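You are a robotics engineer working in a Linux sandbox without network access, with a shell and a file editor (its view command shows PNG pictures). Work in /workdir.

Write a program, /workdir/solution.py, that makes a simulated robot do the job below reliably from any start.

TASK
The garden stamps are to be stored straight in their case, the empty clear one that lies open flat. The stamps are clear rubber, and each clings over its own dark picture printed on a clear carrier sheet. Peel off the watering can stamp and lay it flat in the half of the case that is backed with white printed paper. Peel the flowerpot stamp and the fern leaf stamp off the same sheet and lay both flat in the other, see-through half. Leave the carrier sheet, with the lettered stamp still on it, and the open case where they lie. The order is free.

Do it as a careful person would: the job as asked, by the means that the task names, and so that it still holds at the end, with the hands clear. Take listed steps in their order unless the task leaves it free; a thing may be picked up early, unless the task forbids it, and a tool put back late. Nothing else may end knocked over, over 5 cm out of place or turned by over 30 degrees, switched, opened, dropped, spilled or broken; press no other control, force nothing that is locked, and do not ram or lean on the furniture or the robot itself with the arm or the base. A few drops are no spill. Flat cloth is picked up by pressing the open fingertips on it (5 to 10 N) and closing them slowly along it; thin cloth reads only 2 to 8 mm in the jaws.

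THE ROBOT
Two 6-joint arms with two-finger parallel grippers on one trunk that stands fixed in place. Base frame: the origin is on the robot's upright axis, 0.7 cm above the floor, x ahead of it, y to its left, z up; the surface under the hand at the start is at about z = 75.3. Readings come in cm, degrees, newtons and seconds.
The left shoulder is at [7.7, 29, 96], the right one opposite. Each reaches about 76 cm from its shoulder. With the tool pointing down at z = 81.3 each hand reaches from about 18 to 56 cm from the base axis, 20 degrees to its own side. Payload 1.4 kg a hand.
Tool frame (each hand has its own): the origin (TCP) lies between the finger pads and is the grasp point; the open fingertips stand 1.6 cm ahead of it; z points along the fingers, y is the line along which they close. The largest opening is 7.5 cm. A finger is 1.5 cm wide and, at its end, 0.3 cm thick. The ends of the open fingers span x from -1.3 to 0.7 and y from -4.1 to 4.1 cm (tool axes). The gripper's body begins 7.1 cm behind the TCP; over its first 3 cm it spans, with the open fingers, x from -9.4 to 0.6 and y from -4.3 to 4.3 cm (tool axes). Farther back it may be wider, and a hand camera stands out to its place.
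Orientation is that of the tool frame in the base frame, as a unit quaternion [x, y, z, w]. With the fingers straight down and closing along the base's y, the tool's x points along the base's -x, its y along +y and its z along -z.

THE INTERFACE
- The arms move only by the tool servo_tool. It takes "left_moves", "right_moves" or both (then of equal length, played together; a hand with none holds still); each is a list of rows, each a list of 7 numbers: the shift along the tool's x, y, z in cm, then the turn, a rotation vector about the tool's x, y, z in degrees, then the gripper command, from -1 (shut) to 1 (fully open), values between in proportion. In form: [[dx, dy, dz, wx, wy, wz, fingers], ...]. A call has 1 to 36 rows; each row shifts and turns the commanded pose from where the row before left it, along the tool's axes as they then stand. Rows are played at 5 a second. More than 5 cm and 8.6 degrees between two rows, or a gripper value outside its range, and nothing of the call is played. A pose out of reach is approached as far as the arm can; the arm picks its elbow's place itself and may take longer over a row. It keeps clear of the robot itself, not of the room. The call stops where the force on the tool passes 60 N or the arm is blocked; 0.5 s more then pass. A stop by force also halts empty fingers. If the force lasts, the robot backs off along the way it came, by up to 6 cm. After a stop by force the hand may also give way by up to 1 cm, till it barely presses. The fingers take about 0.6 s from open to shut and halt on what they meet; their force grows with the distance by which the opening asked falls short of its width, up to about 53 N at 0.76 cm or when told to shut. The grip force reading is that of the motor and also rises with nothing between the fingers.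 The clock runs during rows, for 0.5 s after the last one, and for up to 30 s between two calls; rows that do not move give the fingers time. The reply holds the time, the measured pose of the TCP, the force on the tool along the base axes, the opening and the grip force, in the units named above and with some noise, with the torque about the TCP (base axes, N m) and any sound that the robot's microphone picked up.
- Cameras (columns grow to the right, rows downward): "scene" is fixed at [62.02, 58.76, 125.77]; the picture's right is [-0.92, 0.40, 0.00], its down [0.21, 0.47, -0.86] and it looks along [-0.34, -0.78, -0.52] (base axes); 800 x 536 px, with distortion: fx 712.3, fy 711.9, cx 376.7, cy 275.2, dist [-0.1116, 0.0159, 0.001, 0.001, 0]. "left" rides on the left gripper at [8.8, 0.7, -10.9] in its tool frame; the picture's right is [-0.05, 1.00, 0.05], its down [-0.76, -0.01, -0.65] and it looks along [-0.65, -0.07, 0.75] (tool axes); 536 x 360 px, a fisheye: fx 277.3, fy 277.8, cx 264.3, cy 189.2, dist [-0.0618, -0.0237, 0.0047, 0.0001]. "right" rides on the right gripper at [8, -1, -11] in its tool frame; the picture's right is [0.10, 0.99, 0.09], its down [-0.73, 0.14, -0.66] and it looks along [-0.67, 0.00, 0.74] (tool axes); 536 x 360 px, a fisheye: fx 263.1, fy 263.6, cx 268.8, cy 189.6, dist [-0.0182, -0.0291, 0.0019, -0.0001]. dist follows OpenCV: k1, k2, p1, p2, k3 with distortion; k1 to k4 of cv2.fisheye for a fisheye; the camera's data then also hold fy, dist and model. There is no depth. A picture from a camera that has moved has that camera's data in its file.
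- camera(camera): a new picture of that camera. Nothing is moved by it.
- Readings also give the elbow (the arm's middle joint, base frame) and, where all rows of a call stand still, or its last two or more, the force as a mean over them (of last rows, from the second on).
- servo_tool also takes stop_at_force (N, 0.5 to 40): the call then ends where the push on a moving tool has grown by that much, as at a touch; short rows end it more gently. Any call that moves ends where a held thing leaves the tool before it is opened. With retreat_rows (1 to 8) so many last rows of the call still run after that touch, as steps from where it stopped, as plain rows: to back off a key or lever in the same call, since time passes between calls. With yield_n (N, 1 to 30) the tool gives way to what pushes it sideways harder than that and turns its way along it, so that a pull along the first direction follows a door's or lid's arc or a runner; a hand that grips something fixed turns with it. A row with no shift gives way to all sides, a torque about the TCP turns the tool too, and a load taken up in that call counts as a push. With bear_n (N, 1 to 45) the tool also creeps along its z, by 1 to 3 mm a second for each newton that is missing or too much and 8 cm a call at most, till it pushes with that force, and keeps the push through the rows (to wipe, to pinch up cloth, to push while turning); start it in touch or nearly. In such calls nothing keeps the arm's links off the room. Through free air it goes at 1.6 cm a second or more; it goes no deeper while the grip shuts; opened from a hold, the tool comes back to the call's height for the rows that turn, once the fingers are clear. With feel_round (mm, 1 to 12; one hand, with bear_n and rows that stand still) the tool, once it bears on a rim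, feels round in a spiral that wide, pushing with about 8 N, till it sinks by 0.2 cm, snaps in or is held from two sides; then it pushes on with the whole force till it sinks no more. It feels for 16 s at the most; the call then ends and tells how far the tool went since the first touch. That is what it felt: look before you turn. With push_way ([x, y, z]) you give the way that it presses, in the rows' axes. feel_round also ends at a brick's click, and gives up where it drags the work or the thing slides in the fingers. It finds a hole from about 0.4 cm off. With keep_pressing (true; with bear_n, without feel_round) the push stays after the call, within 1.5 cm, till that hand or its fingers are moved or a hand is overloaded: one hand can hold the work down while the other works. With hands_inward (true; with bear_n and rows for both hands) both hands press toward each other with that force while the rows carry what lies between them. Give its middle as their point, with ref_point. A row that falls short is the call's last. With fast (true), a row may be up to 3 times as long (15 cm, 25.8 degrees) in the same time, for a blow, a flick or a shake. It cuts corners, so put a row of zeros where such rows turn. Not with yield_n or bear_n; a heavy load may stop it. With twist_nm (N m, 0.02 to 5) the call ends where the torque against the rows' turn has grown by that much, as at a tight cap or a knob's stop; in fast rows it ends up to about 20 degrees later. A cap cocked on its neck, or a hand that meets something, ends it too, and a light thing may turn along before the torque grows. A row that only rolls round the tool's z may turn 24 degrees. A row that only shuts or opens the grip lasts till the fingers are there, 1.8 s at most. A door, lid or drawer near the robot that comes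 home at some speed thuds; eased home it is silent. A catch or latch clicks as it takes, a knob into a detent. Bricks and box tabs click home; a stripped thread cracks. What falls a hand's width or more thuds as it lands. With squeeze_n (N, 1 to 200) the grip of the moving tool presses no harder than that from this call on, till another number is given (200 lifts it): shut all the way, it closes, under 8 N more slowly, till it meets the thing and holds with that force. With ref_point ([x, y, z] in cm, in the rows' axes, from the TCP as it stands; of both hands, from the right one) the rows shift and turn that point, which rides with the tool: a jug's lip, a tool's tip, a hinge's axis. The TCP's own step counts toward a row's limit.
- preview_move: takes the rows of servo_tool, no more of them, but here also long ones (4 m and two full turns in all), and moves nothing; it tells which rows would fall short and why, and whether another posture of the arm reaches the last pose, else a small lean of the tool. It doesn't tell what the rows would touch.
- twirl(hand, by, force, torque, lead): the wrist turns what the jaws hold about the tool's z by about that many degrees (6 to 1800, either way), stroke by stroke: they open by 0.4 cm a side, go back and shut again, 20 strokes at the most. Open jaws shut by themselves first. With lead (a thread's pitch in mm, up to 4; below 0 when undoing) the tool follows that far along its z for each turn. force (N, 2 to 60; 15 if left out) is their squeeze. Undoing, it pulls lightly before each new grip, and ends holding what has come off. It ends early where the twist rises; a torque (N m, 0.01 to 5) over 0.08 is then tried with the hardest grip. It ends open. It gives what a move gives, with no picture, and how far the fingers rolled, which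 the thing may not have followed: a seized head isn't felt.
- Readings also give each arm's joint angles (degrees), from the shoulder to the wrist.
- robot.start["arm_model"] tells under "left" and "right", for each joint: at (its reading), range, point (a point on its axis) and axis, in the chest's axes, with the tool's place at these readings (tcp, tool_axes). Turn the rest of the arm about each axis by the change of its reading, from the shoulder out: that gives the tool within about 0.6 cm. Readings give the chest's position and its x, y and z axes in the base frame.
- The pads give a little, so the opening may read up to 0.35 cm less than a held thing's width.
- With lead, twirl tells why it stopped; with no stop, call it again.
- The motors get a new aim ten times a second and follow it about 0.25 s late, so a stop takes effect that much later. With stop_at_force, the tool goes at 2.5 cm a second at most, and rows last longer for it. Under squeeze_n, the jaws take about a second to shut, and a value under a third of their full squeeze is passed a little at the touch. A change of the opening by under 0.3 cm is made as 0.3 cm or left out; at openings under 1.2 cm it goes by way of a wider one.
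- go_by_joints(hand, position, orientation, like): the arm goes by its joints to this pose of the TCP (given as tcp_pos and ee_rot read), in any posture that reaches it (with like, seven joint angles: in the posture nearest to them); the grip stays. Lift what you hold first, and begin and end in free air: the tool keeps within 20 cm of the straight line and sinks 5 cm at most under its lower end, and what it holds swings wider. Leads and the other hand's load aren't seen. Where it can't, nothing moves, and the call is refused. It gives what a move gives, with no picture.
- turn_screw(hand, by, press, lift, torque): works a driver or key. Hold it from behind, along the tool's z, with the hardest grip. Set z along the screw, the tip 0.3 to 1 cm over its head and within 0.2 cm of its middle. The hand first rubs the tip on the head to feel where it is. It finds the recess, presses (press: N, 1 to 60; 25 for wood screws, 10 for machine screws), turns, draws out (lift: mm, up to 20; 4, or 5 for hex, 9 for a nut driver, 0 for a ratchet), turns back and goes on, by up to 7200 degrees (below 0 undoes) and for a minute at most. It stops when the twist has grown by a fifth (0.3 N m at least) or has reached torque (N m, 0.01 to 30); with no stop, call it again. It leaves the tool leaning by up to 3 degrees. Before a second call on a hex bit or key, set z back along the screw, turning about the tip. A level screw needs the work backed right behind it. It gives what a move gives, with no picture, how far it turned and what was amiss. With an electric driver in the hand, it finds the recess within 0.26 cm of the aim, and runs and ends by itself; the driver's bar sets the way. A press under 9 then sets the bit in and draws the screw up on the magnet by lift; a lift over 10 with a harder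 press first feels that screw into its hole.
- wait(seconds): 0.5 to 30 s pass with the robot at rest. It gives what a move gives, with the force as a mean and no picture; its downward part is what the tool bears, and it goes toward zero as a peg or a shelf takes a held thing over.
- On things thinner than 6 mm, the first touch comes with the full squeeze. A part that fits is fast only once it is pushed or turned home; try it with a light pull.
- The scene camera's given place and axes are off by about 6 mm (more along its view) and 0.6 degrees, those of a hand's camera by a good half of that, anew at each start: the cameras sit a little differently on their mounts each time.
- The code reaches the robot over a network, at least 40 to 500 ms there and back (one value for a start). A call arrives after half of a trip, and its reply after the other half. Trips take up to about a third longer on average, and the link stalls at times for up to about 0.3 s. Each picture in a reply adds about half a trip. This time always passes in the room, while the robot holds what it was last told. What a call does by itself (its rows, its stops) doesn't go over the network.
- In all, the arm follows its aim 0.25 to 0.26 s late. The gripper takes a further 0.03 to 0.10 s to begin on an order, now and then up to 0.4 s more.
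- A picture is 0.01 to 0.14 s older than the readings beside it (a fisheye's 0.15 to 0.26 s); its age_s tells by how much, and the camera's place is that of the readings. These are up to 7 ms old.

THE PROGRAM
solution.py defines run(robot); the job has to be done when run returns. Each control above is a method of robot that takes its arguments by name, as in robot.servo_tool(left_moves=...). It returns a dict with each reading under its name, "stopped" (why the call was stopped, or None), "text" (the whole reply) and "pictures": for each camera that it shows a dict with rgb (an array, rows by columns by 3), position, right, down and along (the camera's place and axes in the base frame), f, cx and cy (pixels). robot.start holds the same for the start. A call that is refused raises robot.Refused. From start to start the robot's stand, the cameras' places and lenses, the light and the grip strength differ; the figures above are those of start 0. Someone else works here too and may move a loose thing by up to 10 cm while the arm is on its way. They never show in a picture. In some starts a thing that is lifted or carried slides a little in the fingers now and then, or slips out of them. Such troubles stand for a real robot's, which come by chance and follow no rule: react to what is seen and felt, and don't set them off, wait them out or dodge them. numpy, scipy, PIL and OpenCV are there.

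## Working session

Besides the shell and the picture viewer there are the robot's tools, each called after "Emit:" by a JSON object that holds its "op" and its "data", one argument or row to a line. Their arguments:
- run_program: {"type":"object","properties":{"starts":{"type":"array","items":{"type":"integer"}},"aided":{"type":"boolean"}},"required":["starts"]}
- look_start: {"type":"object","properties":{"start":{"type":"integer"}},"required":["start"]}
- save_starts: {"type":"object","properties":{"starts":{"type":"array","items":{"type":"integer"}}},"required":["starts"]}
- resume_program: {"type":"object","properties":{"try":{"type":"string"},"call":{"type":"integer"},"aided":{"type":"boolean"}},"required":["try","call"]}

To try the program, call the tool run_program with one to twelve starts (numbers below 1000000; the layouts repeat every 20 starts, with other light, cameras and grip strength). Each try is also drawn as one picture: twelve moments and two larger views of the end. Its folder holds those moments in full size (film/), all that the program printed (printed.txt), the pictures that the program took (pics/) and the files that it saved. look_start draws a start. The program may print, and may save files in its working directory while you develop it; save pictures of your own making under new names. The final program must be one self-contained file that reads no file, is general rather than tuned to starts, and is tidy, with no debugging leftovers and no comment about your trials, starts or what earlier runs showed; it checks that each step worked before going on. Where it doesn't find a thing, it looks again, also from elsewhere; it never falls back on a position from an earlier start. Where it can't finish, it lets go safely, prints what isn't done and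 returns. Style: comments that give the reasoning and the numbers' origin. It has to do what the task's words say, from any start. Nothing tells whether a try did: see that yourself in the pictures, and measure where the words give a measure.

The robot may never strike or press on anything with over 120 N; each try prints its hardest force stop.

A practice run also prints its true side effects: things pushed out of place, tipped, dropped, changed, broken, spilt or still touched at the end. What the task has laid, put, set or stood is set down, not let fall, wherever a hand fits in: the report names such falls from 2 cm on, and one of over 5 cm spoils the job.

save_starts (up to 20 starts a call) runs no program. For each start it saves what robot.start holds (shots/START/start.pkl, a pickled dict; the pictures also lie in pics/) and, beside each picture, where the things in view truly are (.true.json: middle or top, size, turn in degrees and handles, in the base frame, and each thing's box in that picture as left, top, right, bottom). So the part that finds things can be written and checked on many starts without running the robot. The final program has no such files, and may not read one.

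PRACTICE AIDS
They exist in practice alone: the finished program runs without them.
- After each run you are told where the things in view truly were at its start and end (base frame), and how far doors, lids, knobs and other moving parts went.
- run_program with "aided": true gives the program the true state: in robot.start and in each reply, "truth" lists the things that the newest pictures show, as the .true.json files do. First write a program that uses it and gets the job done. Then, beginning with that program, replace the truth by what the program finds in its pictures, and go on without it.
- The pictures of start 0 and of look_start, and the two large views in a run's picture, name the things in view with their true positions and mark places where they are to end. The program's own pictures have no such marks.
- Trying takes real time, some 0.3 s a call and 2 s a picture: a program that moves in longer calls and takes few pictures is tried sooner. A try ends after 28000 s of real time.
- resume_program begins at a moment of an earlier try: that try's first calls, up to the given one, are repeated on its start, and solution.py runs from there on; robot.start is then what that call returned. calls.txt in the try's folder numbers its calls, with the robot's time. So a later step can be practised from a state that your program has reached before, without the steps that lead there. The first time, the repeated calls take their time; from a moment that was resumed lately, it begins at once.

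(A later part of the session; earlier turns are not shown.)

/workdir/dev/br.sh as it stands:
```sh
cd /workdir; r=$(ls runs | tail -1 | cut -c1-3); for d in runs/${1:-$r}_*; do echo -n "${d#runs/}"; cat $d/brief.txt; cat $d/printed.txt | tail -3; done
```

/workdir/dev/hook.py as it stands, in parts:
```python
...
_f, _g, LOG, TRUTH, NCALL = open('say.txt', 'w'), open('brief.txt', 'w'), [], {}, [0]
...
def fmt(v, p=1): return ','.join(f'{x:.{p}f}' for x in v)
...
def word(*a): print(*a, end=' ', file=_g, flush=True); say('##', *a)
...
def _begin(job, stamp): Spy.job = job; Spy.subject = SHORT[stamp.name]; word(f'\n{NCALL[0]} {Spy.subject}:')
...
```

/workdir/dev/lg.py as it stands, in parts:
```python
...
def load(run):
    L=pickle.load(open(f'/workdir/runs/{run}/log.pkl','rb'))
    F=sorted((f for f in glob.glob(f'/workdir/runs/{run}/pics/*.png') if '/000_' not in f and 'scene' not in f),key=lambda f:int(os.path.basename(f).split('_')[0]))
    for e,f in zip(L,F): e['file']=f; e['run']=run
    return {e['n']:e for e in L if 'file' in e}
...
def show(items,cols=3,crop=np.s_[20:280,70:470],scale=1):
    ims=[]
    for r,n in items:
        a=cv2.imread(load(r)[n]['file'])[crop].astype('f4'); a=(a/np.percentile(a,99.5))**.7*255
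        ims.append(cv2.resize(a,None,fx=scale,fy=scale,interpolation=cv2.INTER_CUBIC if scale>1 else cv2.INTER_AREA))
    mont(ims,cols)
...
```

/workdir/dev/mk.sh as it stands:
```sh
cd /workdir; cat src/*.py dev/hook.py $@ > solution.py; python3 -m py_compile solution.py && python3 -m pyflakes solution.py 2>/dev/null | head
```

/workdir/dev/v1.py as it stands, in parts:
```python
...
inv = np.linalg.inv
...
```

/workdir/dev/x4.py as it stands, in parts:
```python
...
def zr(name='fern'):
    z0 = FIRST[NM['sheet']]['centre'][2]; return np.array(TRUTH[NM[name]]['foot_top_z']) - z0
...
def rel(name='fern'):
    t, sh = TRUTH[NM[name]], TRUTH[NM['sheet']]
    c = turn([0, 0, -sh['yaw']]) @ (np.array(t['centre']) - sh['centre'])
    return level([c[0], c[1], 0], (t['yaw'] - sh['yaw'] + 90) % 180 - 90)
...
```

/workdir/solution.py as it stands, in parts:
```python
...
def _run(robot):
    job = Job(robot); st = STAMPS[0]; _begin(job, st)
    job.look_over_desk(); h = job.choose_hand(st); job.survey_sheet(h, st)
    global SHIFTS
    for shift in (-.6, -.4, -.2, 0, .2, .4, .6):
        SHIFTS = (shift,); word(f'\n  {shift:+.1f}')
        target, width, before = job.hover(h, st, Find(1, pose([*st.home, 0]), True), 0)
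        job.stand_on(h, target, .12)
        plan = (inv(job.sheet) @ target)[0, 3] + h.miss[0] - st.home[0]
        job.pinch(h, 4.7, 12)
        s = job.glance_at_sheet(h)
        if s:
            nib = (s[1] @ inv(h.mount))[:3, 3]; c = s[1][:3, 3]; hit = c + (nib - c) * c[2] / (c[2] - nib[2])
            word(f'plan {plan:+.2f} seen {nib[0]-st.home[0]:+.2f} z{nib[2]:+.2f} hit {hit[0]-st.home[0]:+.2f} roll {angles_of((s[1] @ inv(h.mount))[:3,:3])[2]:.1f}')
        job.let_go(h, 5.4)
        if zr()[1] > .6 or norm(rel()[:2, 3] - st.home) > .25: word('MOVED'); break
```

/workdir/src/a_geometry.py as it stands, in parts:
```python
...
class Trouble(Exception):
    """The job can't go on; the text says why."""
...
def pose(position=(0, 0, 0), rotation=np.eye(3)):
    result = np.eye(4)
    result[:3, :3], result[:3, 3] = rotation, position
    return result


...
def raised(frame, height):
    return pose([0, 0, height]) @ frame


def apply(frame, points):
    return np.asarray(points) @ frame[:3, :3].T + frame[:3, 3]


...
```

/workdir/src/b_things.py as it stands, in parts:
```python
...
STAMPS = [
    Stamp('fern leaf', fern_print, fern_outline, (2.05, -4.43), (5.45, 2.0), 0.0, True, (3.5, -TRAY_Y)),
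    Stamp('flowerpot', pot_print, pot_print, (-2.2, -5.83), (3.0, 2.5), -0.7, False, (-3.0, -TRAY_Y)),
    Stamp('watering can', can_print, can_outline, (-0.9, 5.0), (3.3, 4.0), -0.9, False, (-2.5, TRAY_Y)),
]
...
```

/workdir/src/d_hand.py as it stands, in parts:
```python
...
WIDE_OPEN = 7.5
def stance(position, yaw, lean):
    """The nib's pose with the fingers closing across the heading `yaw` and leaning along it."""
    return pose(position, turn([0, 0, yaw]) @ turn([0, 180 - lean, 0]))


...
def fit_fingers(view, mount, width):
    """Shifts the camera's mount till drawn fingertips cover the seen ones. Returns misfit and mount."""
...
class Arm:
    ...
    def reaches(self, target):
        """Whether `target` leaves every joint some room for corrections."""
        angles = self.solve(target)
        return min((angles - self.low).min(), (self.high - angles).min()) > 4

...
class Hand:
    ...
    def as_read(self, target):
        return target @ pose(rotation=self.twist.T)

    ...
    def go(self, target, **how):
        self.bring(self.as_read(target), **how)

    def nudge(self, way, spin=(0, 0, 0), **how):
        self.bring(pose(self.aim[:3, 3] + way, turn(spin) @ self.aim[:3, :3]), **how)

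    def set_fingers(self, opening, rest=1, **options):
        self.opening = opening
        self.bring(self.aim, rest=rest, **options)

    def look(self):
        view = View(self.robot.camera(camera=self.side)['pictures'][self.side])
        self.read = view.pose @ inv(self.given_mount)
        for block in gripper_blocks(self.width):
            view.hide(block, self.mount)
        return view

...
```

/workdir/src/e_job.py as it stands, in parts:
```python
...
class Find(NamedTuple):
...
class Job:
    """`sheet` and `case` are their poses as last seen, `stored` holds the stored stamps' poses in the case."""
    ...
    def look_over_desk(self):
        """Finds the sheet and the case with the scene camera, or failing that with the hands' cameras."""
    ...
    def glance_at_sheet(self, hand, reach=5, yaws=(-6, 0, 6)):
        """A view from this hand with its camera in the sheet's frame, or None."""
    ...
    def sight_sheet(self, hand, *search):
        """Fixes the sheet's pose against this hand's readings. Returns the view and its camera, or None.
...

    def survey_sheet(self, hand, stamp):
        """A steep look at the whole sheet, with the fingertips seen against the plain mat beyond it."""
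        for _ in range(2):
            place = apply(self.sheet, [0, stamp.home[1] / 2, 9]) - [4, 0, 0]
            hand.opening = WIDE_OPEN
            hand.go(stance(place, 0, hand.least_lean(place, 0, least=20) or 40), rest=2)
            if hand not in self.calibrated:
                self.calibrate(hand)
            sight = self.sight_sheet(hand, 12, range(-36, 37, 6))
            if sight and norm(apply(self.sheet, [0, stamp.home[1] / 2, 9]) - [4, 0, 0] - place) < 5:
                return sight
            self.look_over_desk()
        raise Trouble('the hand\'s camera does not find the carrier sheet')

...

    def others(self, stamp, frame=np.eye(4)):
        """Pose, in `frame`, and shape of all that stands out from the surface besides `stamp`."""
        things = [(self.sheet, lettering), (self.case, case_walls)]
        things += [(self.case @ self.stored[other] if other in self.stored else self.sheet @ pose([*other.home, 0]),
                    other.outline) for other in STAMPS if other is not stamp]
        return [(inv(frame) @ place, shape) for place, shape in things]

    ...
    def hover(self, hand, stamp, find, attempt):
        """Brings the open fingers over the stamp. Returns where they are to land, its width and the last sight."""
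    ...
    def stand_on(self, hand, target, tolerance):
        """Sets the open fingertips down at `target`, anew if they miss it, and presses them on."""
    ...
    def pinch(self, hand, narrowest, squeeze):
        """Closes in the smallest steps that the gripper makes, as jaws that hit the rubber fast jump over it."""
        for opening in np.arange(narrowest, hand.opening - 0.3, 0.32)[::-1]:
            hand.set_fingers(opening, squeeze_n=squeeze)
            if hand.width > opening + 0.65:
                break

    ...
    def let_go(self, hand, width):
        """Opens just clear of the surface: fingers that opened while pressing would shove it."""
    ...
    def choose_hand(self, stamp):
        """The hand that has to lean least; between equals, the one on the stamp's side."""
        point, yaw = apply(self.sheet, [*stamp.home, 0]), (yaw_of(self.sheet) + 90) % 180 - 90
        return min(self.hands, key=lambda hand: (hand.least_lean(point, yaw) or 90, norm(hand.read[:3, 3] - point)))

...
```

Emit:
{"op": "run_program", "data": {
  "starts": [38,24,30,32,22],
  "aided": true
}}

```text
start 38: the program ran to its end; ended at 307 s after 211 calls; force stops 0; side effects: none; picture: runs/024_start38/film.png
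truly, at the start (base frame, cm): watering can stamp middle [48.4, 2.5, 77.1], turned 6.0 degrees; garden stamp case cover tray top [30.6, 2.7, 77.1], turned -84.0 degrees; flowerpot stamp middle [47.6, -8.4, 77.1], turned 6.0 degrees; garden stamp case base tray top [32.0, -12.2, 77.1], turned -84.0 degrees; fern stamp middle [51.6, -6.6, 77.1], turned 6.0 degrees; garden stamp case middle [32.1, -12.3, 77.1], turned -84.0 degrees; cardstock sheet middle [50.6, 38.4, 76.8], its own corners [[40.8, 43.5, 76.8], [42.5, 30.9, 76.8], [60.4, 33.3, 76.8], [58.7, 45.9, 76.8]], 100% lying open; garden stamp case spine middle [31.3, -4.7, 76.9], turned to 90.0 degrees (shut 0.0, open 90.0); garden stamp case sleeve middle [30.5, 2.8, 76.8], turned to -0.0 degrees (shut 0.0, open 5.0); garden stamp case lid middle [30.5, 3.3, 77.0], turned to 90.0 degrees (shut 0.0, open 90.0); watering can stamp sheet middle [49.2, -2.4, 77.0], turned 6.0 degrees; thank-you stamp middle [49.1, -1.8, 77.1], turned 6.0 degrees; cardstock sheet middle [51.6, 23.0, 76.8], its own corners [[42.3, 28.9, 76.8], [42.9, 16.2, 76.8], [61.0, 17.0, 76.8], [60.4, 29.7, 76.8]], 100% lying open; tea label middle [66.7, 47.3, 76.8], turned -78.0 degrees; months label middle [69.3, 47.8, 76.8], turned -78.0 degrees; label liner middle [69.3, 47.8, 76.8], turned -78.0 degrees
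truly, at the end (base frame, cm): watering can stamp middle [48.2, 3.0, 77.2], turned 5.0 degrees; flowerpot stamp middle [47.2, -8.0, 77.2], turned 5.0 degrees; garden stamp case base tray top [32.0, -12.2, 77.1], turned -84.0 degrees; fern stamp middle [51.3, -6.1, 77.2], turned 5.0 degrees; watering can stamp sheet middle [48.9, -2.0, 77.0], turned 5.0 degrees; thank-you stamp middle [48.9, -1.4, 77.2], turned 5.0 degrees; desk mat middle [66.1, -0.5, 76.9], turned -85.0 degrees; moth stamp middle [72.0, -6.3, 77.1], turned -87.0 degrees; garden stamp case spine middle [31.3, -4.7, 76.9], turned to 90.0 degrees (shut 0.0, open 90.0); garden stamp case middle [32.1, -12.3, 77.1], turned -84.0 degrees; garden stamp case sleeve middle [30.5, 2.8, 76.8], turned to -0.0 degrees (shut 0.0, open 5.0); garden stamp case lid middle [30.5, 3.3, 77.0], turned to 90.0 degrees (shut 0.0, open 90.0); best-wishes stamp middle [76.7, -6.1, 77.1], turned -87.0 degrees; daisy stamp sheet middle [76.8, -6.0, 77.0], turned -87.0 degrees; tea stamp case spine middle [69.5, -26.5, 78.1], turned to -0.0 degrees (shut 0.0, open 90.0); cardstock sheet middle [51.6, 23.0, 76.8], its own corners [[42.3, 28.9, 76.8], [42.9, 16.2, 76.8], [61.0, 17.0, 76.8], [60.4, 29.7, 76.8]], 100% lying open
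truly, parts that move: garden stamp case spine turns from 0 (shut) to 90 (open) degrees: 90 at the start, 90 to 90 on the way, 90 at the end; garden stamp case sleeve turns from 0 (shut) to 5 (open) degrees: -0 at the start, -0 to -0 on the way, -0 at the end; garden stamp case lid turns from 0 (shut) to 90 (open) degrees: 90 at the start, 90 to 90 on the way, 90 at the end; tea stamp case spine turns from 0 (shut) to 90 (open) degrees: -0 at the start, -0 to -0 on the way, -0 at the end; leaf stamp case spine turns from 0 (shut) to 90 (open) degrees: 0 at the start, 0 to 0 on the way, 0 at the end; butterfly stamp case spine turns from 0 (shut) to 90 (open) degrees: 0 at the start, 0 to 0 on the way, 0 at the end; tea stamp case sleeve turns from 0 (shut) to 5 (open) degrees: -0 at the start, -0 to -0 on the way, -0 at the end

start 24: the program ran to its end; ended at 155 s after 95 calls; force stops 0; side effects: none; picture: runs/024_start24/film.png
truly, at the start (base frame, cm): watering can stamp middle [60.1, 10.0, 77.3], turned 6.0 degrees; garden stamp case cover tray top [42.2, 10.0, 77.2], turned -84.0 degrees; flowerpot stamp middle [59.3, -1.0, 77.3], turned 6.0 degrees; garden stamp case base tray top [43.8, -4.8, 77.2], turned -84.0 degrees; fern stamp middle [63.4, 0.9, 77.3], turned 6.0 degrees; garden stamp case lid middle [42.2, 10.6, 77.2], turned to 90.0 degrees (shut 0.0, open 90.0); garden stamp case middle [43.8, -4.9, 77.3], turned -84.0 degrees; garden stamp case sleeve middle [42.2, 10.2, 77.0], turned to -0.0 degrees (shut 0.0, open 5.0); garden stamp case spine middle [43.0, 2.7, 77.1], turned to 90.0 degrees (shut 0.0, open 90.0); thank-you stamp middle [60.8, 5.6, 77.3], turned 6.0 degrees; watering can stamp sheet middle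 [60.9, 5.0, 77.2], turned 6.0 degrees; cardstock sheet middle [63.2, 30.4, 77.0], its own corners [[53.9, 36.3, 77.0], [54.5, 23.6, 77.0], [72.6, 24.6, 77.0], [71.9, 37.2, 77.0]], 100% lying open; cardstock sheet middle [62.1, 45.9, 77.0], its own corners [[52.2, 50.9, 77.0], [54.0, 38.3, 77.0], [71.9, 40.9, 77.0], [70.2, 53.4, 77.0]], 100% lying open
truly, at the end (base frame, cm): watering can stamp middle [59.5, 9.0, 77.4], turned 7.0 degrees; garden stamp case cover tray top [42.2, 10.0, 77.2], turned -84.0 degrees; flowerpot stamp middle [58.9, -2.0, 77.4], turned 7.0 degrees; garden stamp case base tray top [43.8, -4.8, 77.2], turned -84.0 degrees; fern stamp middle [62.8, 0.4, 77.3], turned 9.0 degrees; watering can stamp sheet middle [60.4, 4.0, 77.2], turned 7.0 degrees; thank-you stamp middle [60.3, 4.6, 77.4], turned 7.0 degrees; desk mat middle [77.5, 6.1, 77.0], turned -83.0 degrees; garden stamp case middle [43.8, -4.9, 77.3], turned -84.0 degrees; garden stamp case spine middle [43.0, 2.7, 77.1], turned to 90.0 degrees (shut 0.0, open 90.0); moth stamp middle [83.6, 0.6, 77.3], turned -85.0 degrees; garden stamp case sleeve middle [42.2, 10.2, 77.0], turned to -0.0 degrees (shut 0.0, open 5.0); garden stamp case lid middle [42.2, 10.6, 77.2], turned to 90.0 degrees (shut 0.0, open 90.0); best-wishes stamp middle [88.2, 1.0, 77.3], turned -85.0 degrees; daisy stamp sheet middle [88.4, 1.0, 77.2], turned -85.0 degrees; tea stamp case spine middle [81.3, -19.0, 78.3], turned to -0.0 degrees (shut 0.0, open 90.0)
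truly, parts that move: garden stamp case lid turns from 0 (shut) to 90 (open) degrees: 90 at the start, 90 to 90 on the way, 90 at the end; garden stamp case sleeve turns from 0 (shut) to 5 (open) degrees: -0 at the start, -0 to -0 on the way, -0 at the end; garden stamp case spine turns from 0 (shut) to 90 (open) degrees: 90 at the start, 90 to 90 on the way, 90 at the end; tea stamp case spine turns from 0 (shut) to 90 (open) degrees: -0 at the start, -0 to -0 on the way, -0 at the end; tea stamp case sleeve turns from 0 (shut) to 5 (open) degrees: -0 at the start, -0 to -0 on the way, -0 at the end

start 30: the program ran to its end; ended at 338 s after 212 calls; force stops 0; side effects: none; picture: runs/024_start30/film.png
truly, at the start (base frame, cm): watering can stamp middle [56.2, 11.3, 77.3], turned 5.0 degrees; garden stamp case cover tray top [38.3, 11.7, 77.2], turned -85.0 degrees; flowerpot stamp middle [55.2, 0.4, 77.3], turned 5.0 degrees; garden stamp case base tray top [39.6, -3.2, 77.2], turned -85.0 degrees; fern stamp middle [59.3, 2.2, 77.3], turned 5.0 degrees; garden stamp case middle [39.6, -3.3, 77.3], turned -85.0 degrees; garden stamp case spine middle [39.0, 4.3, 77.0], turned to 90.0 degrees (shut 0.0, open 90.0); garden stamp case sleeve middle [38.3, 11.8, 76.9], turned to -0.0 degrees (shut 0.0, open 5.0); garden stamp case lid middle [38.3, 12.3, 77.2], turned to 90.0 degrees (shut 0.0, open 90.0); cardstock sheet middle [58.9, 47.2, 76.9], its own corners [[49.1, 52.4, 76.9], [50.7, 39.8, 76.9], [68.6, 42.0, 76.9], [67.1, 54.6, 76.9]], 100% lying open; watering can stamp sheet middle [56.9, 6.4, 77.1], turned 5.0 degrees; thank-you stamp middle [56.8, 7.0, 77.3], turned 5.0 degrees; cardstock sheet middle [59.7, 31.7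, 76.9], its own corners [[50.5, 37.7, 76.9], [50.9, 25.0, 76.9], [69.0, 25.6, 76.9], [68.5, 38.3, 76.9]], 100% lying open
truly, at the end (base frame, cm): watering can stamp middle [55.6, 11.9, 77.3], turned 4.0 degrees; garden stamp case cover tray top [38.3, 11.7, 77.2], turned -85.0 degrees; flowerpot stamp middle [54.5, 1.0, 77.3], turned 4.0 degrees; garden stamp case base tray top [39.6, -3.2, 77.2], turned -85.0 degrees; fern stamp middle [58.6, 2.7, 77.3], turned 4.0 degrees; watering can stamp sheet middle [56.2, 6.9, 77.1], turned 4.0 degrees; thank-you stamp middle [56.2, 7.5, 77.3], turned 4.0 degrees; desk mat middle [73.5, 8.2, 77.0], turned -86.0 degrees; garden stamp case spine middle [39.0, 4.3, 77.0], turned to 90.0 degrees (shut 0.0, open 90.0); garden stamp case middle [39.6, -3.3, 77.3], turned -85.0 degrees; moth stamp middle [79.3, 2.2, 77.3], turned -88.0 degrees; garden stamp case sleeve middle [38.3, 11.8, 76.9], turned to -0.0 degrees (shut 0.0, open 5.0); garden stamp case lid middle [38.3, 12.3, 77.2], turned to 90.0 degrees (shut 0.0, open 90.0); best-wishes stamp middle [84.0, 2.3, 77.3], turned -88.0 degrees; daisy stamp sheet middle [84.2, 2.4, 77.1], turned -88.0 degrees; tea stamp case spine middle [76.8, -18.0, 78.2], turned to -0.0 degrees (shut 0.0, open 90.0)
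truly, parts that move: garden stamp case spine turns from 0 (shut) to 90 (open) degrees: 90 at the start, 90 to 90 on the way, 90 at the end; garden stamp case sleeve turns from 0 (shut) to 5 (open) degrees: -0 at the start, -0 to -0 on the way, -0 at the end; garden stamp case lid turns from 0 (shut) to 90 (open) degrees: 90 at the start, 90 to 90 on the way, 90 at the end; tea stamp case spine turns from 0 (shut) to 90 (open) degrees: -0 at the start, -0 to -0 on the way, -0 at the end

start 32: the program ran to its end; ended at 361 s after 222 calls; force stops 0; side effects: none; picture: runs/024_start32/film.png
truly, at the start (base frame, cm): watering can stamp middle [55.6, 0.9, 76.2], turned 4.0 degrees; garden stamp case cover tray top [37.7, 1.5, 76.1], turned -86.0 degrees; flowerpot stamp middle [54.4, -10.0, 76.2], turned 4.0 degrees; garden stamp case base tray top [38.8, -13.3, 76.1], turned -86.0 degrees; fern stamp middle [58.6, -8.3, 76.2], turned 4.0 degrees; garden stamp case lid middle [37.7, 2.1, 76.1], turned to 90.0 degrees (shut 0.0, open 90.0); garden stamp case sleeve middle [37.7, 1.7, 75.9], turned to -0.0 degrees (shut 0.0, open 5.0); garden stamp case middle [38.8, -13.5, 76.2], turned -86.0 degrees; garden stamp case spine middle [38.3, -5.9, 75.9], turned to 90.0 degrees (shut 0.0, open 90.0); thank-you stamp middle [56.2, -3.5, 76.2], turned 4.0 degrees; watering can stamp sheet middle [56.2, -4.0, 76.0], turned 4.0 degrees; cardstock sheet middle [59.4, 21.2, 75.9], its own corners [[50.2, 27.4, 75.9], [50.4, 14.7, 75.9], [68.5, 15.1, 75.9], [68.3, 27.8, 75.9]], 100% lying open; cardstock sheet middle [58.7, 36.7, 75.9], its own corners [[49.1, 42.1, 75.9], [50.4, 29.5, 75.9], [68.4, 31.4, 75.9], [67.0, 44.0, 75.9]], 100%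 lying open
truly, at the end (base frame, cm): watering can stamp middle [55.2, 0.3, 76.2], turned 5.0 degrees; garden stamp case cover tray top [37.7, 1.5, 76.1], turned -86.0 degrees; flowerpot stamp middle [54.1, -10.7, 76.2], turned 5.0 degrees; garden stamp case base tray top [38.8, -13.3, 76.1], turned -86.0 degrees; fern stamp middle [58.3, -8.9, 76.2], turned 5.0 degrees; watering can stamp sheet middle [55.9, -4.7, 76.1], turned 5.0 degrees; thank-you stamp middle [55.8, -4.1, 76.2], turned 5.0 degrees; desk mat middle [73.1, -3.3, 75.9], turned -85.0 degrees; garden stamp case middle [38.8, -13.5, 76.2], turned -86.0 degrees; moth stamp middle [78.9, -9.1, 76.2], turned -87.0 degrees; garden stamp case spine middle [38.3, -5.9, 75.9], turned to 90.0 degrees (shut 0.0, open 90.0); garden stamp case sleeve middle [37.7, 1.7, 75.9], turned to -0.0 degrees (shut 0.0, open 5.0); garden stamp case lid middle [37.7, 2.1, 76.1], turned to 90.0 degrees (shut 0.0, open 90.0); best-wishes stamp middle [83.6, -8.9, 76.2], turned -87.0 degrees; daisy stamp sheet middle [83.8, -8.9, 76.0], turned -87.0 degrees; tea stamp case spine middle [75.8, -28.7, 77.2], turned to -0.0 degrees (shut 0.0, open 90.0)
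truly, parts that move: garden stamp case lid turns from 0 (shut) to 90 (open) degrees: 90 at the start, 90 to 90 on the way, 90 at the end; garden stamp case sleeve turns from 0 (shut) to 5 (open) degrees: -0 at the start, -0 to -0 on the way, -0 at the end; garden stamp case spine turns from 0 (shut) to 90 (open) degrees: 90 at the start, 90 to 90 on the way, 90 at the end; tea stamp case spine turns from 0 (shut) to 90 (open) degrees: -0 at the start, -0 to -0 on the way, -0 at the end; tea stamp case sleeve turns from 0 (shut) to 5 (open) degrees: -0 at the start, -0 to -0 on the way, -0 at the end

start 22: the program ran to its end; ended at 337 s after 205 calls; force stops 0; side effects: none; picture: runs/024_start22/film.png
truly, at the start (base frame, cm): watering can stamp middle [62.1, 8.3, 76.1], turned 5.0 degrees; garden stamp case cover tray top [44.3, 8.8, 76.1], turned -85.0 degrees; flowerpot stamp middle [61.0, -2.6, 76.1], turned 5.0 degrees; garden stamp case base tray top [45.5, -6.1, 76.1], turned -85.0 degrees; fern stamp middle [65.2, -0.9, 76.1], turned 5.0 degrees; garden stamp case middle [45.5, -6.2, 76.1], turned -85.0 degrees; garden stamp case lid middle [44.2, 9.4, 76.0], turned to 90.0 degrees (shut 0.0, open 90.0); garden stamp case sleeve middle [44.3, 8.9, 75.8], turned to -0.0 degrees (shut 0.0, open 5.0); garden stamp case spine middle [44.9, 1.4, 75.9], turned to 90.0 degrees (shut 0.0, open 90.0); watering can stamp sheet middle [62.8, 3.3, 76.0], turned 5.0 degrees; thank-you stamp middle [62.7, 3.9, 76.1], turned 5.0 degrees; cardstock sheet middle [65.8, 28.7, 75.8], its own corners [[56.6, 34.8, 75.8], [56.9, 22.1, 75.8], [75.0, 22.5, 75.8], [74.6, 35.2, 75.8]], 100% lying open
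truly, at the end (base frame, cm): watering can stamp middle [60.2, 7.5, 76.2], turned 5.0 degrees; garden stamp case cover tray top [44.3, 8.8, 76.1], turned -85.0 degrees; flowerpot stamp middle [59.2, -3.5, 76.2], turned 5.0 degrees; garden stamp case base tray top [45.5, -6.1, 76.1], turned -85.0 degrees; fern stamp middle [63.3, -1.7, 76.1], turned 5.0 degrees; watering can stamp sheet middle [60.9, 2.5, 76.0], turned 5.0 degrees; thank-you stamp middle [60.8, 3.1, 76.2], turned 5.0 degrees; desk mat middle [78.1, 4.0, 75.9], turned -85.0 degrees; garden stamp case middle [45.5, -6.2, 76.1], turned -85.0 degrees; garden stamp case spine middle [44.9, 1.4, 75.9], turned to 90.0 degrees (shut 0.0, open 90.0); moth stamp middle [84.0, -1.9, 76.1], turned -87.0 degrees; garden stamp case sleeve middle [44.3, 8.9, 75.8], turned to -0.0 degrees (shut 0.0, open 5.0); garden stamp case lid middle [44.2, 9.4, 76.0], turned to 90.0 degrees (shut 0.0, open 90.0); best-wishes stamp middle [88.7, -1.6, 76.1], turned -87.0 degrees; daisy stamp sheet middle [88.9, -1.6, 76.0], turned -87.0 degrees; tea stamp case spine middle [82.6, -21.2, 77.1], turned to -0.0 degrees (shut 0.0, open 90.0)
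truly, parts that move: garden stamp case lid turns from 0 (shut) to 90 (open) degrees: 90 at the start, 90 to 90 on the way, 90 at the end; garden stamp case sleeve turns from 0 (shut) to 5 (open) degrees: -0 at the start, -0 to -0 on the way, -0 at the end; garden stamp case spine turns from 0 (shut) to 90 (open) degrees: 90 at the start, 90 to 90 on the way, 90 at the end; tea stamp case spine turns from 0 (shut) to 90 (open) degrees: -0 at the start, -0 to -0 on the way, -0 at the end; tea stamp case sleeve turns from 0 (shut) to 5 (open) degrees: -0 at the start, -0 to -0 on the way, -0 at the end
```

```bash
cd /workdir && sh dev/br.sh 024 | grep -v END | sed -E 's/@[0-9]+//g; s/ n[0-9]+ x[-0-9.]+//; s/LEFT:let_go//g'
```

```text
024_start22
0 fern: cal0.19 cal0.19 cal0.19 
  -0.6 | r44 w4.82 fit0.40 
  -0.4 fit0.76 | r44 w5.18 fit0.39 
  -0.2 fit0.70 | r46 w4.79 fit0.35 
  +0.0 fit0.73 | r46 w4.93 fit0.41  
  +0.2 | r44 w5.52 fit0.27 
  +0.4 | r44 w4.65 fit0.23 
  +0.6 | r44 w4.93 fit0.26  
 024_start24
0 fern: cal0.06 
  -0.6 | r40 w5.51 fit0.64 plan -0.61 seen -0.28 z+0.30 hit +0.85 roll 0.1 
  -0.4 fit0.77 | r42 w5.51 fit0.60 MOVED 
 024_start30
0 fern: cal0.05 
  -0.6 | l34 w4.72 fit0.79 plan -0.65 seen -0.70 z+0.16 hit -0.38 roll 0.8 
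  -0.4 | l34 w4.75 plan -0.47 seen -0.57 z+0.22 hit -0.10 roll 0.5 
  -0.2 | l34 w5.53 fit0.79 plan -0.30 seen -0.13 z+0.05 hit -0.02 roll 0.4 
  +0.0 | l34 w5.53 fit0.78 plan -0.07 seen -0.17 z+0.05 hit -0.05 roll 0.2  
  +0.2 | l34 w5.53 fit0.77 plan +0.07 seen +0.16 z+0.06 hit +0.29 roll 0.2 
  +0.4 | l34 w4.55 fit0.79 plan +0.26 seen +0.88 z+0.09 hit +1.07 roll -0.2 
  +0.6 | l34 w4.6 fit0.79 plan +0.54 seen +0.84 z+0.10 hit +1.06 roll -0.4 
 024_start32
0 fern: cal0.05 
  -0.6 | r22 w5.51 fit0.79 plan -0.67 seen -0.59 z+0.05 hit -0.52 roll 0.6  
  -0.4 | r22 w4.76 plan -0.62 seen -0.74 z+0.20 hit -0.46 roll 0.2 
  -0.2 | r22 w5.54 fit0.80 plan -0.34 seen -0.38 z+0.06 hit -0.30 roll 0.4  
  +0.0 | r22 w5.51 plan -0.12 seen -0.02 z+0.05 hit +0.05 roll 0.6 
  +0.2 | r24 w5.51 fit0.78 plan +0.05 seen +0.13 z+0.05 hit +0.21 roll 0.6 
  +0.4 | r24 w5.07 fit0.78 plan +0.25 seen +0.45 z+0.06 hit +0.54 roll 0.5  
  +0.6 | r24 w4.91 fit0.79 plan +0.54 seen +0.57 z+0.06 hit +0.66 roll 0.4  
 024_start38
0 fern: case0.46 case0.46 cal0.05 
  -0.6 | r14 w4.6 plan -0.80 seen -1.17 z+0.13 hit -1.04 roll 0.2 
  -0.4 | r14 w5.53 plan -0.54 seen -0.65 z+0.03 hit -0.61 roll 0.3  
  -0.2 | r14 w5.53 plan -0.43 seen -0.65 z+0.02 hit -0.63 roll 0.5  
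  +0.0 | r14 w5.53 plan -0.18 seen -0.35 z+0.03 hit -0.32 roll 0.3 
  +0.2 | r14 w5.53 plan -0.13 seen -0.43 z+0.04 hit -0.39 roll 0.2  
  +0.4 | r14 w5.51 plan +0.18 seen -0.15 z+0.05 hit -0.11 roll 0.0 
  +0.6 | r14 w5.53 plan +0.29 seen -0.06 z+0.03 hit -0.03 roll 0.3 
 
```

```bash
cd /workdir
python3 - <<'E'
exec(open('/workdir/dev/lg.py').read())
L=load('024_start22'); ks=list(L)[:6]; print(ks,[L[k]['who'] for k in ks])
M=load('024_start24'); km=list(M)[:4]; print(km)
show([('024_start22',k) for k in (ks[0],ks[1],ks[4],ks[5])]+[('024_start24',k) for k in km[2:4]],3,np.s_[0:300,40:500])
E
```

```text
[5, 7, 9, 11, 13, 41] [['survey_sheet', 'calibrate', 'g'], ['survey_sheet', 'calibrate', 'g'], ['survey_sheet', 'calibrate', 'g'], ['sight_sheet', 'glance_at_sheet', 'g'], ['sight_sheet', 'glance_at_sheet', 'g'], ['_run', 'glance_at_sheet', 'g']]
[5, 6, 8, 10]
```

View /workdir/dev/m.png

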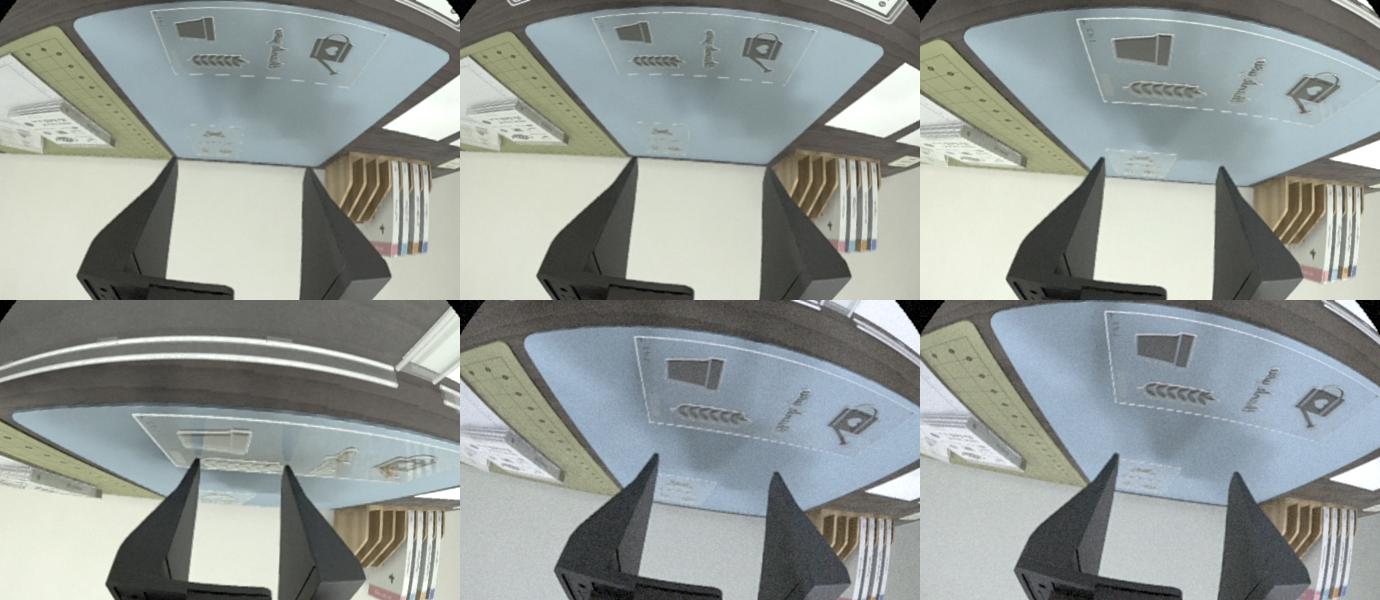

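```bash
cd /workdir && python3 - <<'E'
p='src/e_job.py'; s=open(p).read()
a=s.index('    def survey_sheet'); b=s.index('    def others')
s=s[:a]+'''    def survey_pose(self, hand, stamp):
        """High over the sheet, where the camera sees the fingertips against the plain mat beyond it."""
        behind_tips = apply(self.sheet, [0, stamp.home[1] / 2, 0]) + [10, 0, 0]
        for lean in range(20, 42, 2):
            target = stance(behind_tips, 0, lean)
            to_camera = target[:3, :3] @ hand.given_mount[:3, 3]
            target = pose(9 * to_camera / to_camera[2]) @ target
            if hand.arm.reaches(hand.as_read(target)):
                break
        return target

    def survey_sheet(self, hand, stamp):
        """A steep look at the whole sheet, always from about the same place."""
        for _ in range(3):
            place = self.survey_pose(hand, stamp)
            hand.opening = WIDE_OPEN
            hand.go(place, rest=2)
            if hand not in self.calibrated:
                self.calibrate(hand)
            before = self.sheet
            sight = self.sight_sheet(hand, 12, range(-36, 37, 6))
            if sight and norm((self.sheet - before)[:3, 3]) < 4:
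                return sight
            if not sight:
                self.look_over_desk()
        raise Trouble('the hand\\'s camera does not find the carrier sheet')

    def calibrate(self, hand):
        """The fingertips lie up to 1 cm from where the camera's data put them, so they are measured."""
        fits = []
        for way in ([0, 2, 1.5], [0, -4, 0], [0, 2, -1.5]):
            fits.append(fit_fingers(hand.look(), hand.given_mount, hand.width))
            if len(fits) == 1 and fits[0][0] < 0.1:  # more than this means clutter behind the tips
                break
            hand.nudge(way, rest=2)
        hand.mount = min(fits, key=lambda fit: fit[0])[1]
        self.calibrated.append(hand)

'''+s[b:]
open(p,'w').write(s)
E
cat > dev/x5.py <<'E'
def _run(robot):
    job = Job(robot); st = STAMPS[0]; _begin(job, st)
    job.look_over_desk(); h = job.choose_hand(st); job.survey_sheet(h, st)
    global SHIFTS
    for shift in (0, -.3, .3):
        SHIFTS = (shift,); word(f'\n  {shift:+.1f}')
        target, width, before = job.hover(h, st, Find(1, pose([*st.home, 0]), True), 0)
        grip = inv(job.sheet) @ target; t0 = target
        for z in (8, 6, 4.5, 3.2, 2, 1.2):
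            h.go(raised(target, z), pace=.6, rest=2); keep = job.sheet, h.twist
            s = job.sight_sheet(h)
            if s:
                d = (job.sheet @ grip - t0)[:3, 3]; word(f'[{(s[1] @ inv(h.mount))[2,3]:.1f}: {fmt(d,2)} {LOG[-1]["match"]:.2f}]'.replace('0.', '.'))
                if z == 4.5: t45 = job.sheet @ grip, job.sheet
            job.sheet, h.twist = keep
        target, job.sheet = t45
        h.go(raised(target, 4.5))
        job.stand_on(h, target, .12)
        plan = (inv(job.sheet) @ target)[0, 3] + h.miss[0] - st.home[0]
        job.pinch(h, 4.7, 12); word(f'plan {plan:+.2f}')
        s = job.glance_at_sheet(h)
        if s:
            nib = (s[1] @ inv(h.mount))[:3, 3]; c = s[1][:3, 3]; hit = c + (nib - c) * c[2] / (c[2] - nib[2])
            word(f'seen {nib[0]-st.home[0]:+.2f} z{nib[2]:+.2f} hit {hit[0]-st.home[0]:+.2f}')
        h.set_fingers(6.5); job.let_go(h, 5.4)
        if zr()[1] > .6 or norm(rel()[:2, 3] - st.home) > .25: word('MOVED'); break
E
sh dev/mk.sh dev/x4.py dev/x5.py
```

```text
(no output)
```

Emit:
{"op": "run_program", "data": {
  "starts": [38,24,22,37],
  "aided": true
}}

```text
start 38: the program ran to its end; ended at 164 s after 128 calls; force stops 0; side effects: none; picture: runs/025_start38/film.png
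truly, at the start (base frame, cm): watering can stamp middle [48.4, 2.5, 77.1], turned 6.0 degrees; garden stamp case cover tray top [30.6, 2.7, 77.1], turned -84.0 degrees; flowerpot stamp middle [47.6, -8.4, 77.1], turned 6.0 degrees; garden stamp case base tray top [32.0, -12.2, 77.1], turned -84.0 degrees; fern stamp middle [51.6, -6.6, 77.1], turned 6.0 degrees; garden stamp case middle [32.1, -12.3, 77.1], turned -84.0 degrees; cardstock sheet middle [50.6, 38.4, 76.8], its own corners [[40.8, 43.5, 76.8], [42.5, 30.9, 76.8], [60.4, 33.3, 76.8], [58.7, 45.9, 76.8]], 100% lying open; garden stamp case spine middle [31.3, -4.7, 76.9], turned to 90.0 degrees (shut 0.0, open 90.0); garden stamp case sleeve middle [30.5, 2.8, 76.8], turned to -0.0 degrees (shut 0.0, open 5.0); garden stamp case lid middle [30.5, 3.3, 77.0], turned to 90.0 degrees (shut 0.0, open 90.0); watering can stamp sheet middle [49.2, -2.4, 77.0], turned 6.0 degrees; thank-you stamp middle [49.1, -1.8, 77.1], turned 6.0 degrees; cardstock sheet middle [51.6, 23.0, 76.8], its own corners [[42.3, 28.9, 76.8], [42.9, 16.2, 76.8], [61.0, 17.0, 76.8], [60.4, 29.7, 76.8]], 100% lying open; tea label middle [66.7, 47.3, 76.8], turned -78.0 degrees; months label middle [69.3, 47.8, 76.8], turned -78.0 degrees; label liner middle [69.3, 47.8, 76.8], turned -78.0 degrees
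truly, at the end (base frame, cm): watering can stamp middle [48.8, 3.9, 77.2], turned 4.0 degrees; flowerpot stamp middle [47.7, -7.0, 77.2], turned 4.0 degrees; garden stamp case base tray top [32.0, -12.2, 77.1], turned -84.0 degrees; fern stamp middle [51.8, -5.3, 77.2], turned 4.0 degrees; watering can stamp sheet middle [49.4, -1.0, 77.0], turned 4.0 degrees; thank-you stamp middle [49.4, -0.4, 77.2], turned 4.0 degrees; desk mat middle [66.7, 0.2, 76.9], turned -86.0 degrees; garden stamp case spine middle [31.3, -4.7, 76.9], turned to 90.0 degrees (shut 0.0, open 90.0); moth stamp middle [72.4, -5.8, 77.1], turned -87.0 degrees; garden stamp case middle [32.1, -12.3, 77.1], turned -84.0 degrees; garden stamp case sleeve middle [30.5, 2.8, 76.8], turned to -0.0 degrees (shut 0.0, open 5.0); garden stamp case lid middle [30.5, 3.3, 77.0], turned to 90.0 degrees (shut 0.0, open 90.0); best-wishes stamp middle [77.1, -5.6, 77.1], turned -87.0 degrees; daisy stamp sheet middle [77.3, -5.6, 77.0], turned -87.0 degrees; cardstock sheet middle [51.6, 23.0, 76.8], its own corners [[42.3, 28.9, 76.8], [42.9, 16.2, 76.8], [61.0, 17.0, 76.8], [60.4, 29.7, 76.8]], 100% lying open; tea stamp case spine middle [69.5, -26.5, 78.1], turned to -0.0 degrees (shut 0.0, open 90.0)
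truly, parts that move: garden stamp case spine turns from 0 (shut) to 90 (open) degrees: 90 at the start, 90 to 90 on the way, 90 at the end; garden stamp case sleeve turns from 0 (shut) to 5 (open) degrees: -0 at the start, -0 to -0 on the way, -0 at the end; garden stamp case lid turns from 0 (shut) to 90 (open) degrees: 90 at the start, 90 to 90 on the way, 90 at the end; tea stamp case spine turns from 0 (shut) to 90 (open) degrees: -0 at the start, -0 to -0 on the way, -0 at the end; leaf stamp case spine turns from 0 (shut) to 90 (open) degrees: 0 at the start, 0 to 0 on the way, 0 at the end; butterfly stamp case spine turns from 0 (shut) to 90 (open) degrees: 0 at the start, 0 to 0 on the way, 0 at the end; tea stamp case sleeve turns from 0 (shut) to 5 (open) degrees: -0 at the start, -0 to -0 on the way, -0 at the end

start 24: the program ran to its end; ended at 199 s after 137 calls; force stops 0; side effects: none; picture: runs/025_start24/film.png
truly, at the start (base frame, cm): watering can stamp middle [60.1, 10.0, 77.3], turned 6.0 degrees; garden stamp case cover tray top [42.2, 10.0, 77.2], turned -84.0 degrees; flowerpot stamp middle [59.3, -1.0, 77.3], turned 6.0 degrees; garden stamp case base tray top [43.8, -4.8, 77.2], turned -84.0 degrees; fern stamp middle [63.4, 0.9, 77.3], turned 6.0 degrees; garden stamp case lid middle [42.2, 10.6, 77.2], turned to 90.0 degrees (shut 0.0, open 90.0); garden stamp case middle [43.8, -4.9, 77.3], turned -84.0 degrees; garden stamp case sleeve middle [42.2, 10.2, 77.0], turned to -0.0 degrees (shut 0.0, open 5.0); garden stamp case spine middle [43.0, 2.7, 77.1], turned to 90.0 degrees (shut 0.0, open 90.0); thank-you stamp middle [60.8, 5.6, 77.3], turned 6.0 degrees; watering can stamp sheet middle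 [60.9, 5.0, 77.2], turned 6.0 degrees; cardstock sheet middle [63.2, 30.4, 77.0], its own corners [[53.9, 36.3, 77.0], [54.5, 23.6, 77.0], [72.6, 24.6, 77.0], [71.9, 37.2, 77.0]], 100% lying open; cardstock sheet middle [62.1, 45.9, 77.0], its own corners [[52.2, 50.9, 77.0], [54.0, 38.3, 77.0], [71.9, 40.9, 77.0], [70.2, 53.4, 77.0]], 100% lying open
truly, at the end (base frame, cm): watering can stamp middle [60.0, 9.7, 77.4], turned 6.0 degrees; garden stamp case cover tray top [42.2, 10.0, 77.2], turned -84.0 degrees; flowerpot stamp middle [59.3, -1.2, 77.4], turned 6.0 degrees; garden stamp case base tray top [43.8, -4.8, 77.2], turned -84.0 degrees; fern stamp middle [63.4, 0.7, 77.3], turned 6.0 degrees; watering can stamp sheet middle [60.9, 4.8, 77.2], turned 6.0 degrees; thank-you stamp middle [60.8, 5.4, 77.4], turned 6.0 degrees; desk mat middle [78.1, 6.7, 77.0], turned -84.0 degrees; garden stamp case middle [43.8, -4.9, 77.3], turned -84.0 degrees; garden stamp case spine middle [43.0, 2.7, 77.1], turned to 90.0 degrees (shut 0.0, open 90.0); moth stamp middle [84.0, 1.0, 77.3], turned -86.0 degrees; garden stamp case sleeve middle [42.2, 10.2, 77.0], turned to -0.0 degrees (shut 0.0, open 5.0); garden stamp case lid middle [42.2, 10.6, 77.2], turned to 90.0 degrees (shut 0.0, open 90.0); tea stamp case spine middle [81.3, -19.0, 78.3], turned to -0.0 degrees (shut 0.0, open 90.0); daisy stamp sheet middle [88.9, 1.4, 77.2], turned -86.0 degrees; cardstock sheet middle [63.2, 30.4, 77.0], its own corners [[53.9, 36.3, 77.0], [54.5, 23.6, 77.0], [72.6, 24.6, 77.0], [71.9, 37.2, 77.0]], 100% lying open
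truly, parts that move: garden stamp case lid turns from 0 (shut) to 90 (open) degrees: 90 at the start, 90 to 90 on the way, 90 at the end; garden stamp case sleeve turns from 0 (shut) to 5 (open) degrees: -0 at the start, -0 to -0 on the way, -0 at the end; garden stamp case spine turns from 0 (shut) to 90 (open) degrees: 90 at the start, 90 to 90 on the way, 90 at the end; tea stamp case spine turns from 0 (shut) to 90 (open) degrees: -0 at the start, -0 to -0 on the way, -0 at the end; tea stamp case sleeve turns from 0 (shut) to 5 (open) degrees: -0 at the start, -0 to -0 on the way, -0 at the end

start 22: the program ran to its end; ended at 180 s after 123 calls; force stops 0; side effects: none; picture: runs/025_start22/film.png
truly, at the start (base frame, cm): watering can stamp middle [62.1, 8.3, 76.1], turned 5.0 degrees; garden stamp case cover tray top [44.3, 8.8, 76.1], turned -85.0 degrees; flowerpot stamp middle [61.0, -2.6, 76.1], turned 5.0 degrees; garden stamp case base tray top [45.5, -6.1, 76.1], turned -85.0 degrees; fern stamp middle [65.2, -0.9, 76.1], turned 5.0 degrees; garden stamp case middle [45.5, -6.2, 76.1], turned -85.0 degrees; garden stamp case lid middle [44.2, 9.4, 76.0], turned to 90.0 degrees (shut 0.0, open 90.0); garden stamp case sleeve middle [44.3, 8.9, 75.8], turned to -0.0 degrees (shut 0.0, open 5.0); garden stamp case spine middle [44.9, 1.4, 75.9], turned to 90.0 degrees (shut 0.0, open 90.0); watering can stamp sheet middle [62.8, 3.3, 76.0], turned 5.0 degrees; thank-you stamp middle [62.7, 3.9, 76.1], turned 5.0 degrees; cardstock sheet middle [65.8, 28.7, 75.8], its own corners [[56.6, 34.8, 75.8], [56.9, 22.1, 75.8], [75.0, 22.5, 75.8], [74.6, 35.2, 75.8]], 100% lying open
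truly, at the end (base frame, cm): watering can stamp middle [62.2, 8.6, 76.2], turned 4.0 degrees; garden stamp case cover tray top [44.3, 8.8, 76.1], turned -85.0 degrees; flowerpot stamp middle [61.1, -2.3, 76.2], turned 4.0 degrees; garden stamp case base tray top [45.5, -6.1, 76.1], turned -85.0 degrees; fern stamp middle [65.2, -0.6, 76.1], turned 4.0 degrees; watering can stamp sheet middle [62.8, 3.6, 76.0], turned 4.0 degrees; thank-you stamp middle [62.8, 4.2, 76.2], turned 4.0 degrees; desk mat middle [80.1, 4.9, 75.9], turned -86.0 degrees; garden stamp case spine middle [44.9, 1.4, 75.9], turned to 90.0 degrees (shut 0.0, open 90.0); garden stamp case middle [45.5, -6.2, 76.1], turned -85.0 degrees; moth stamp middle [85.8, -1.0, 76.1], turned -88.0 degrees; garden stamp case sleeve middle [44.3, 8.9, 75.8], turned to -0.0 degrees (shut 0.0, open 5.0); garden stamp case lid middle [44.2, 9.4, 76.0], turned to 90.0 degrees (shut 0.0, open 90.0); daisy stamp sheet middle [90.7, -0.8, 76.0], turned -88.0 degrees; tea stamp case spine middle [82.6, -21.2, 77.1], turned to -0.0 degrees (shut 0.0, open 90.0); cardstock sheet middle [65.8, 28.7, 75.8], its own corners [[56.6, 34.8, 75.8], [56.9, 22.1, 75.8], [75.0, 22.5, 75.8], [74.6, 35.2, 75.8]], 100% lying open
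truly, parts that move: garden stamp case lid turns from 0 (shut) to 90 (open) degrees: 90 at the start, 90 to 90 on the way, 90 at the end; garden stamp case sleeve turns from 0 (shut) to 5 (open) degrees: -0 at the start, -0 to -0 on the way, -0 at the end; garden stamp case spine turns from 0 (shut) to 90 (open) degrees: 90 at the start, 90 to 90 on the way, 90 at the end; tea stamp case spine turns from 0 (shut) to 90 (open) degrees: -0 at the start, -0 to -0 on the way, -0 at the end; tea stamp case sleeve turns from 0 (shut) to 5 (open) degrees: -0 at the start, -0 to -0 on the way, -0 at the end

start 37: the program ran to its end; ended at 181 s after 121 calls; force stops 0; side effects: none; picture: runs/025_start37/film.png
truly, at the start (base frame, cm): watering can stamp middle [62.7, 5.3, 75.7], turned -4.0 degrees; garden stamp case cover tray top [45.1, 8.5, 75.6], turned -94.0 degrees; flowerpot stamp middle [59.9, -5.3, 75.7], turned -4.0 degrees; garden stamp case base tray top [44.0, -6.3, 75.6], turned -94.0 degrees; fern stamp middle [64.3, -4.2, 75.7], turned -4.0 degrees; garden stamp case middle [44.0, -6.5, 75.7], turned -94.0 degrees; garden stamp case spine middle [44.6, 1.2, 75.4], turned to 90.0 degrees (shut 0.0, open 90.0); garden stamp case lid middle [45.2, 9.2, 75.6], turned to 90.0 degrees (shut 0.0, open 90.0); garden stamp case sleeve middle [45.1, 8.7, 75.4], turned to -0.0 degrees (shut 0.0, open 5.0); watering can stamp sheet middle [62.5, 0.3, 75.5], turned -4.0 degrees; thank-you stamp middle [62.6, 0.9, 75.7], turned -4.0 degrees
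truly, at the end (base frame, cm): watering can stamp middle [62.7, 4.9, 75.7], turned -4.0 degrees; garden stamp case cover tray top [45.1, 8.5, 75.6], turned -94.0 degrees; flowerpot stamp middle [60.0, -5.8, 75.7], turned -4.0 degrees; garden stamp case base tray top [44.0, -6.3, 75.6], turned -94.0 degrees; fern stamp middle [64.4, -4.6, 75.7], turned -4.0 degrees; watering can stamp sheet middle [62.6, -0.1, 75.6], turned -4.0 degrees; thank-you stamp middle [62.7, 0.5, 75.7], turned -4.0 degrees; desk mat middle [79.9, -1.3, 75.4], turned -94.0 degrees; garden stamp case spine middle [44.6, 1.2, 75.4], turned to 90.0 degrees (shut 0.0, open 90.0); garden stamp case middle [44.0, -6.5, 75.7], turned -94.0 degrees; moth stamp middle [84.7, -8.0, 75.7], turned -96.0 degrees; garden stamp case sleeve middle [45.1, 8.7, 75.4], turned to -0.0 degrees (shut 0.0, open 5.0); garden stamp case lid middle [45.2, 9.2, 75.6], turned to 90.0 degrees (shut 0.0, open 90.0); best-wishes stamp middle [89.3, -8.5, 75.7], turned -96.0 degrees; daisy stamp sheet middle [89.5, -8.5, 75.5], turned -96.0 degrees; tea stamp case spine middle [78.3, -27.0, 76.7], turned to -0.0 degrees (shut 0.0, open 90.0)
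truly, parts that move: garden stamp case spine turns from 0 (shut) to 90 (open) degrees: 90 at the start, 90 to 90 on the way, 90 at the end; garden stamp case lid turns from 0 (shut) to 90 (open) degrees: 90 at the start, 90 to 90 on the way, 90 at the end; garden stamp case sleeve turns from 0 (shut) to 5 (open) degrees: -0 at the start, -0 to -0 on the way, -0 at the end; tea stamp case spine turns from 0 (shut) to 90 (open) degrees: -0 at the start, -0 to -0 on the way, -0 at the end
```

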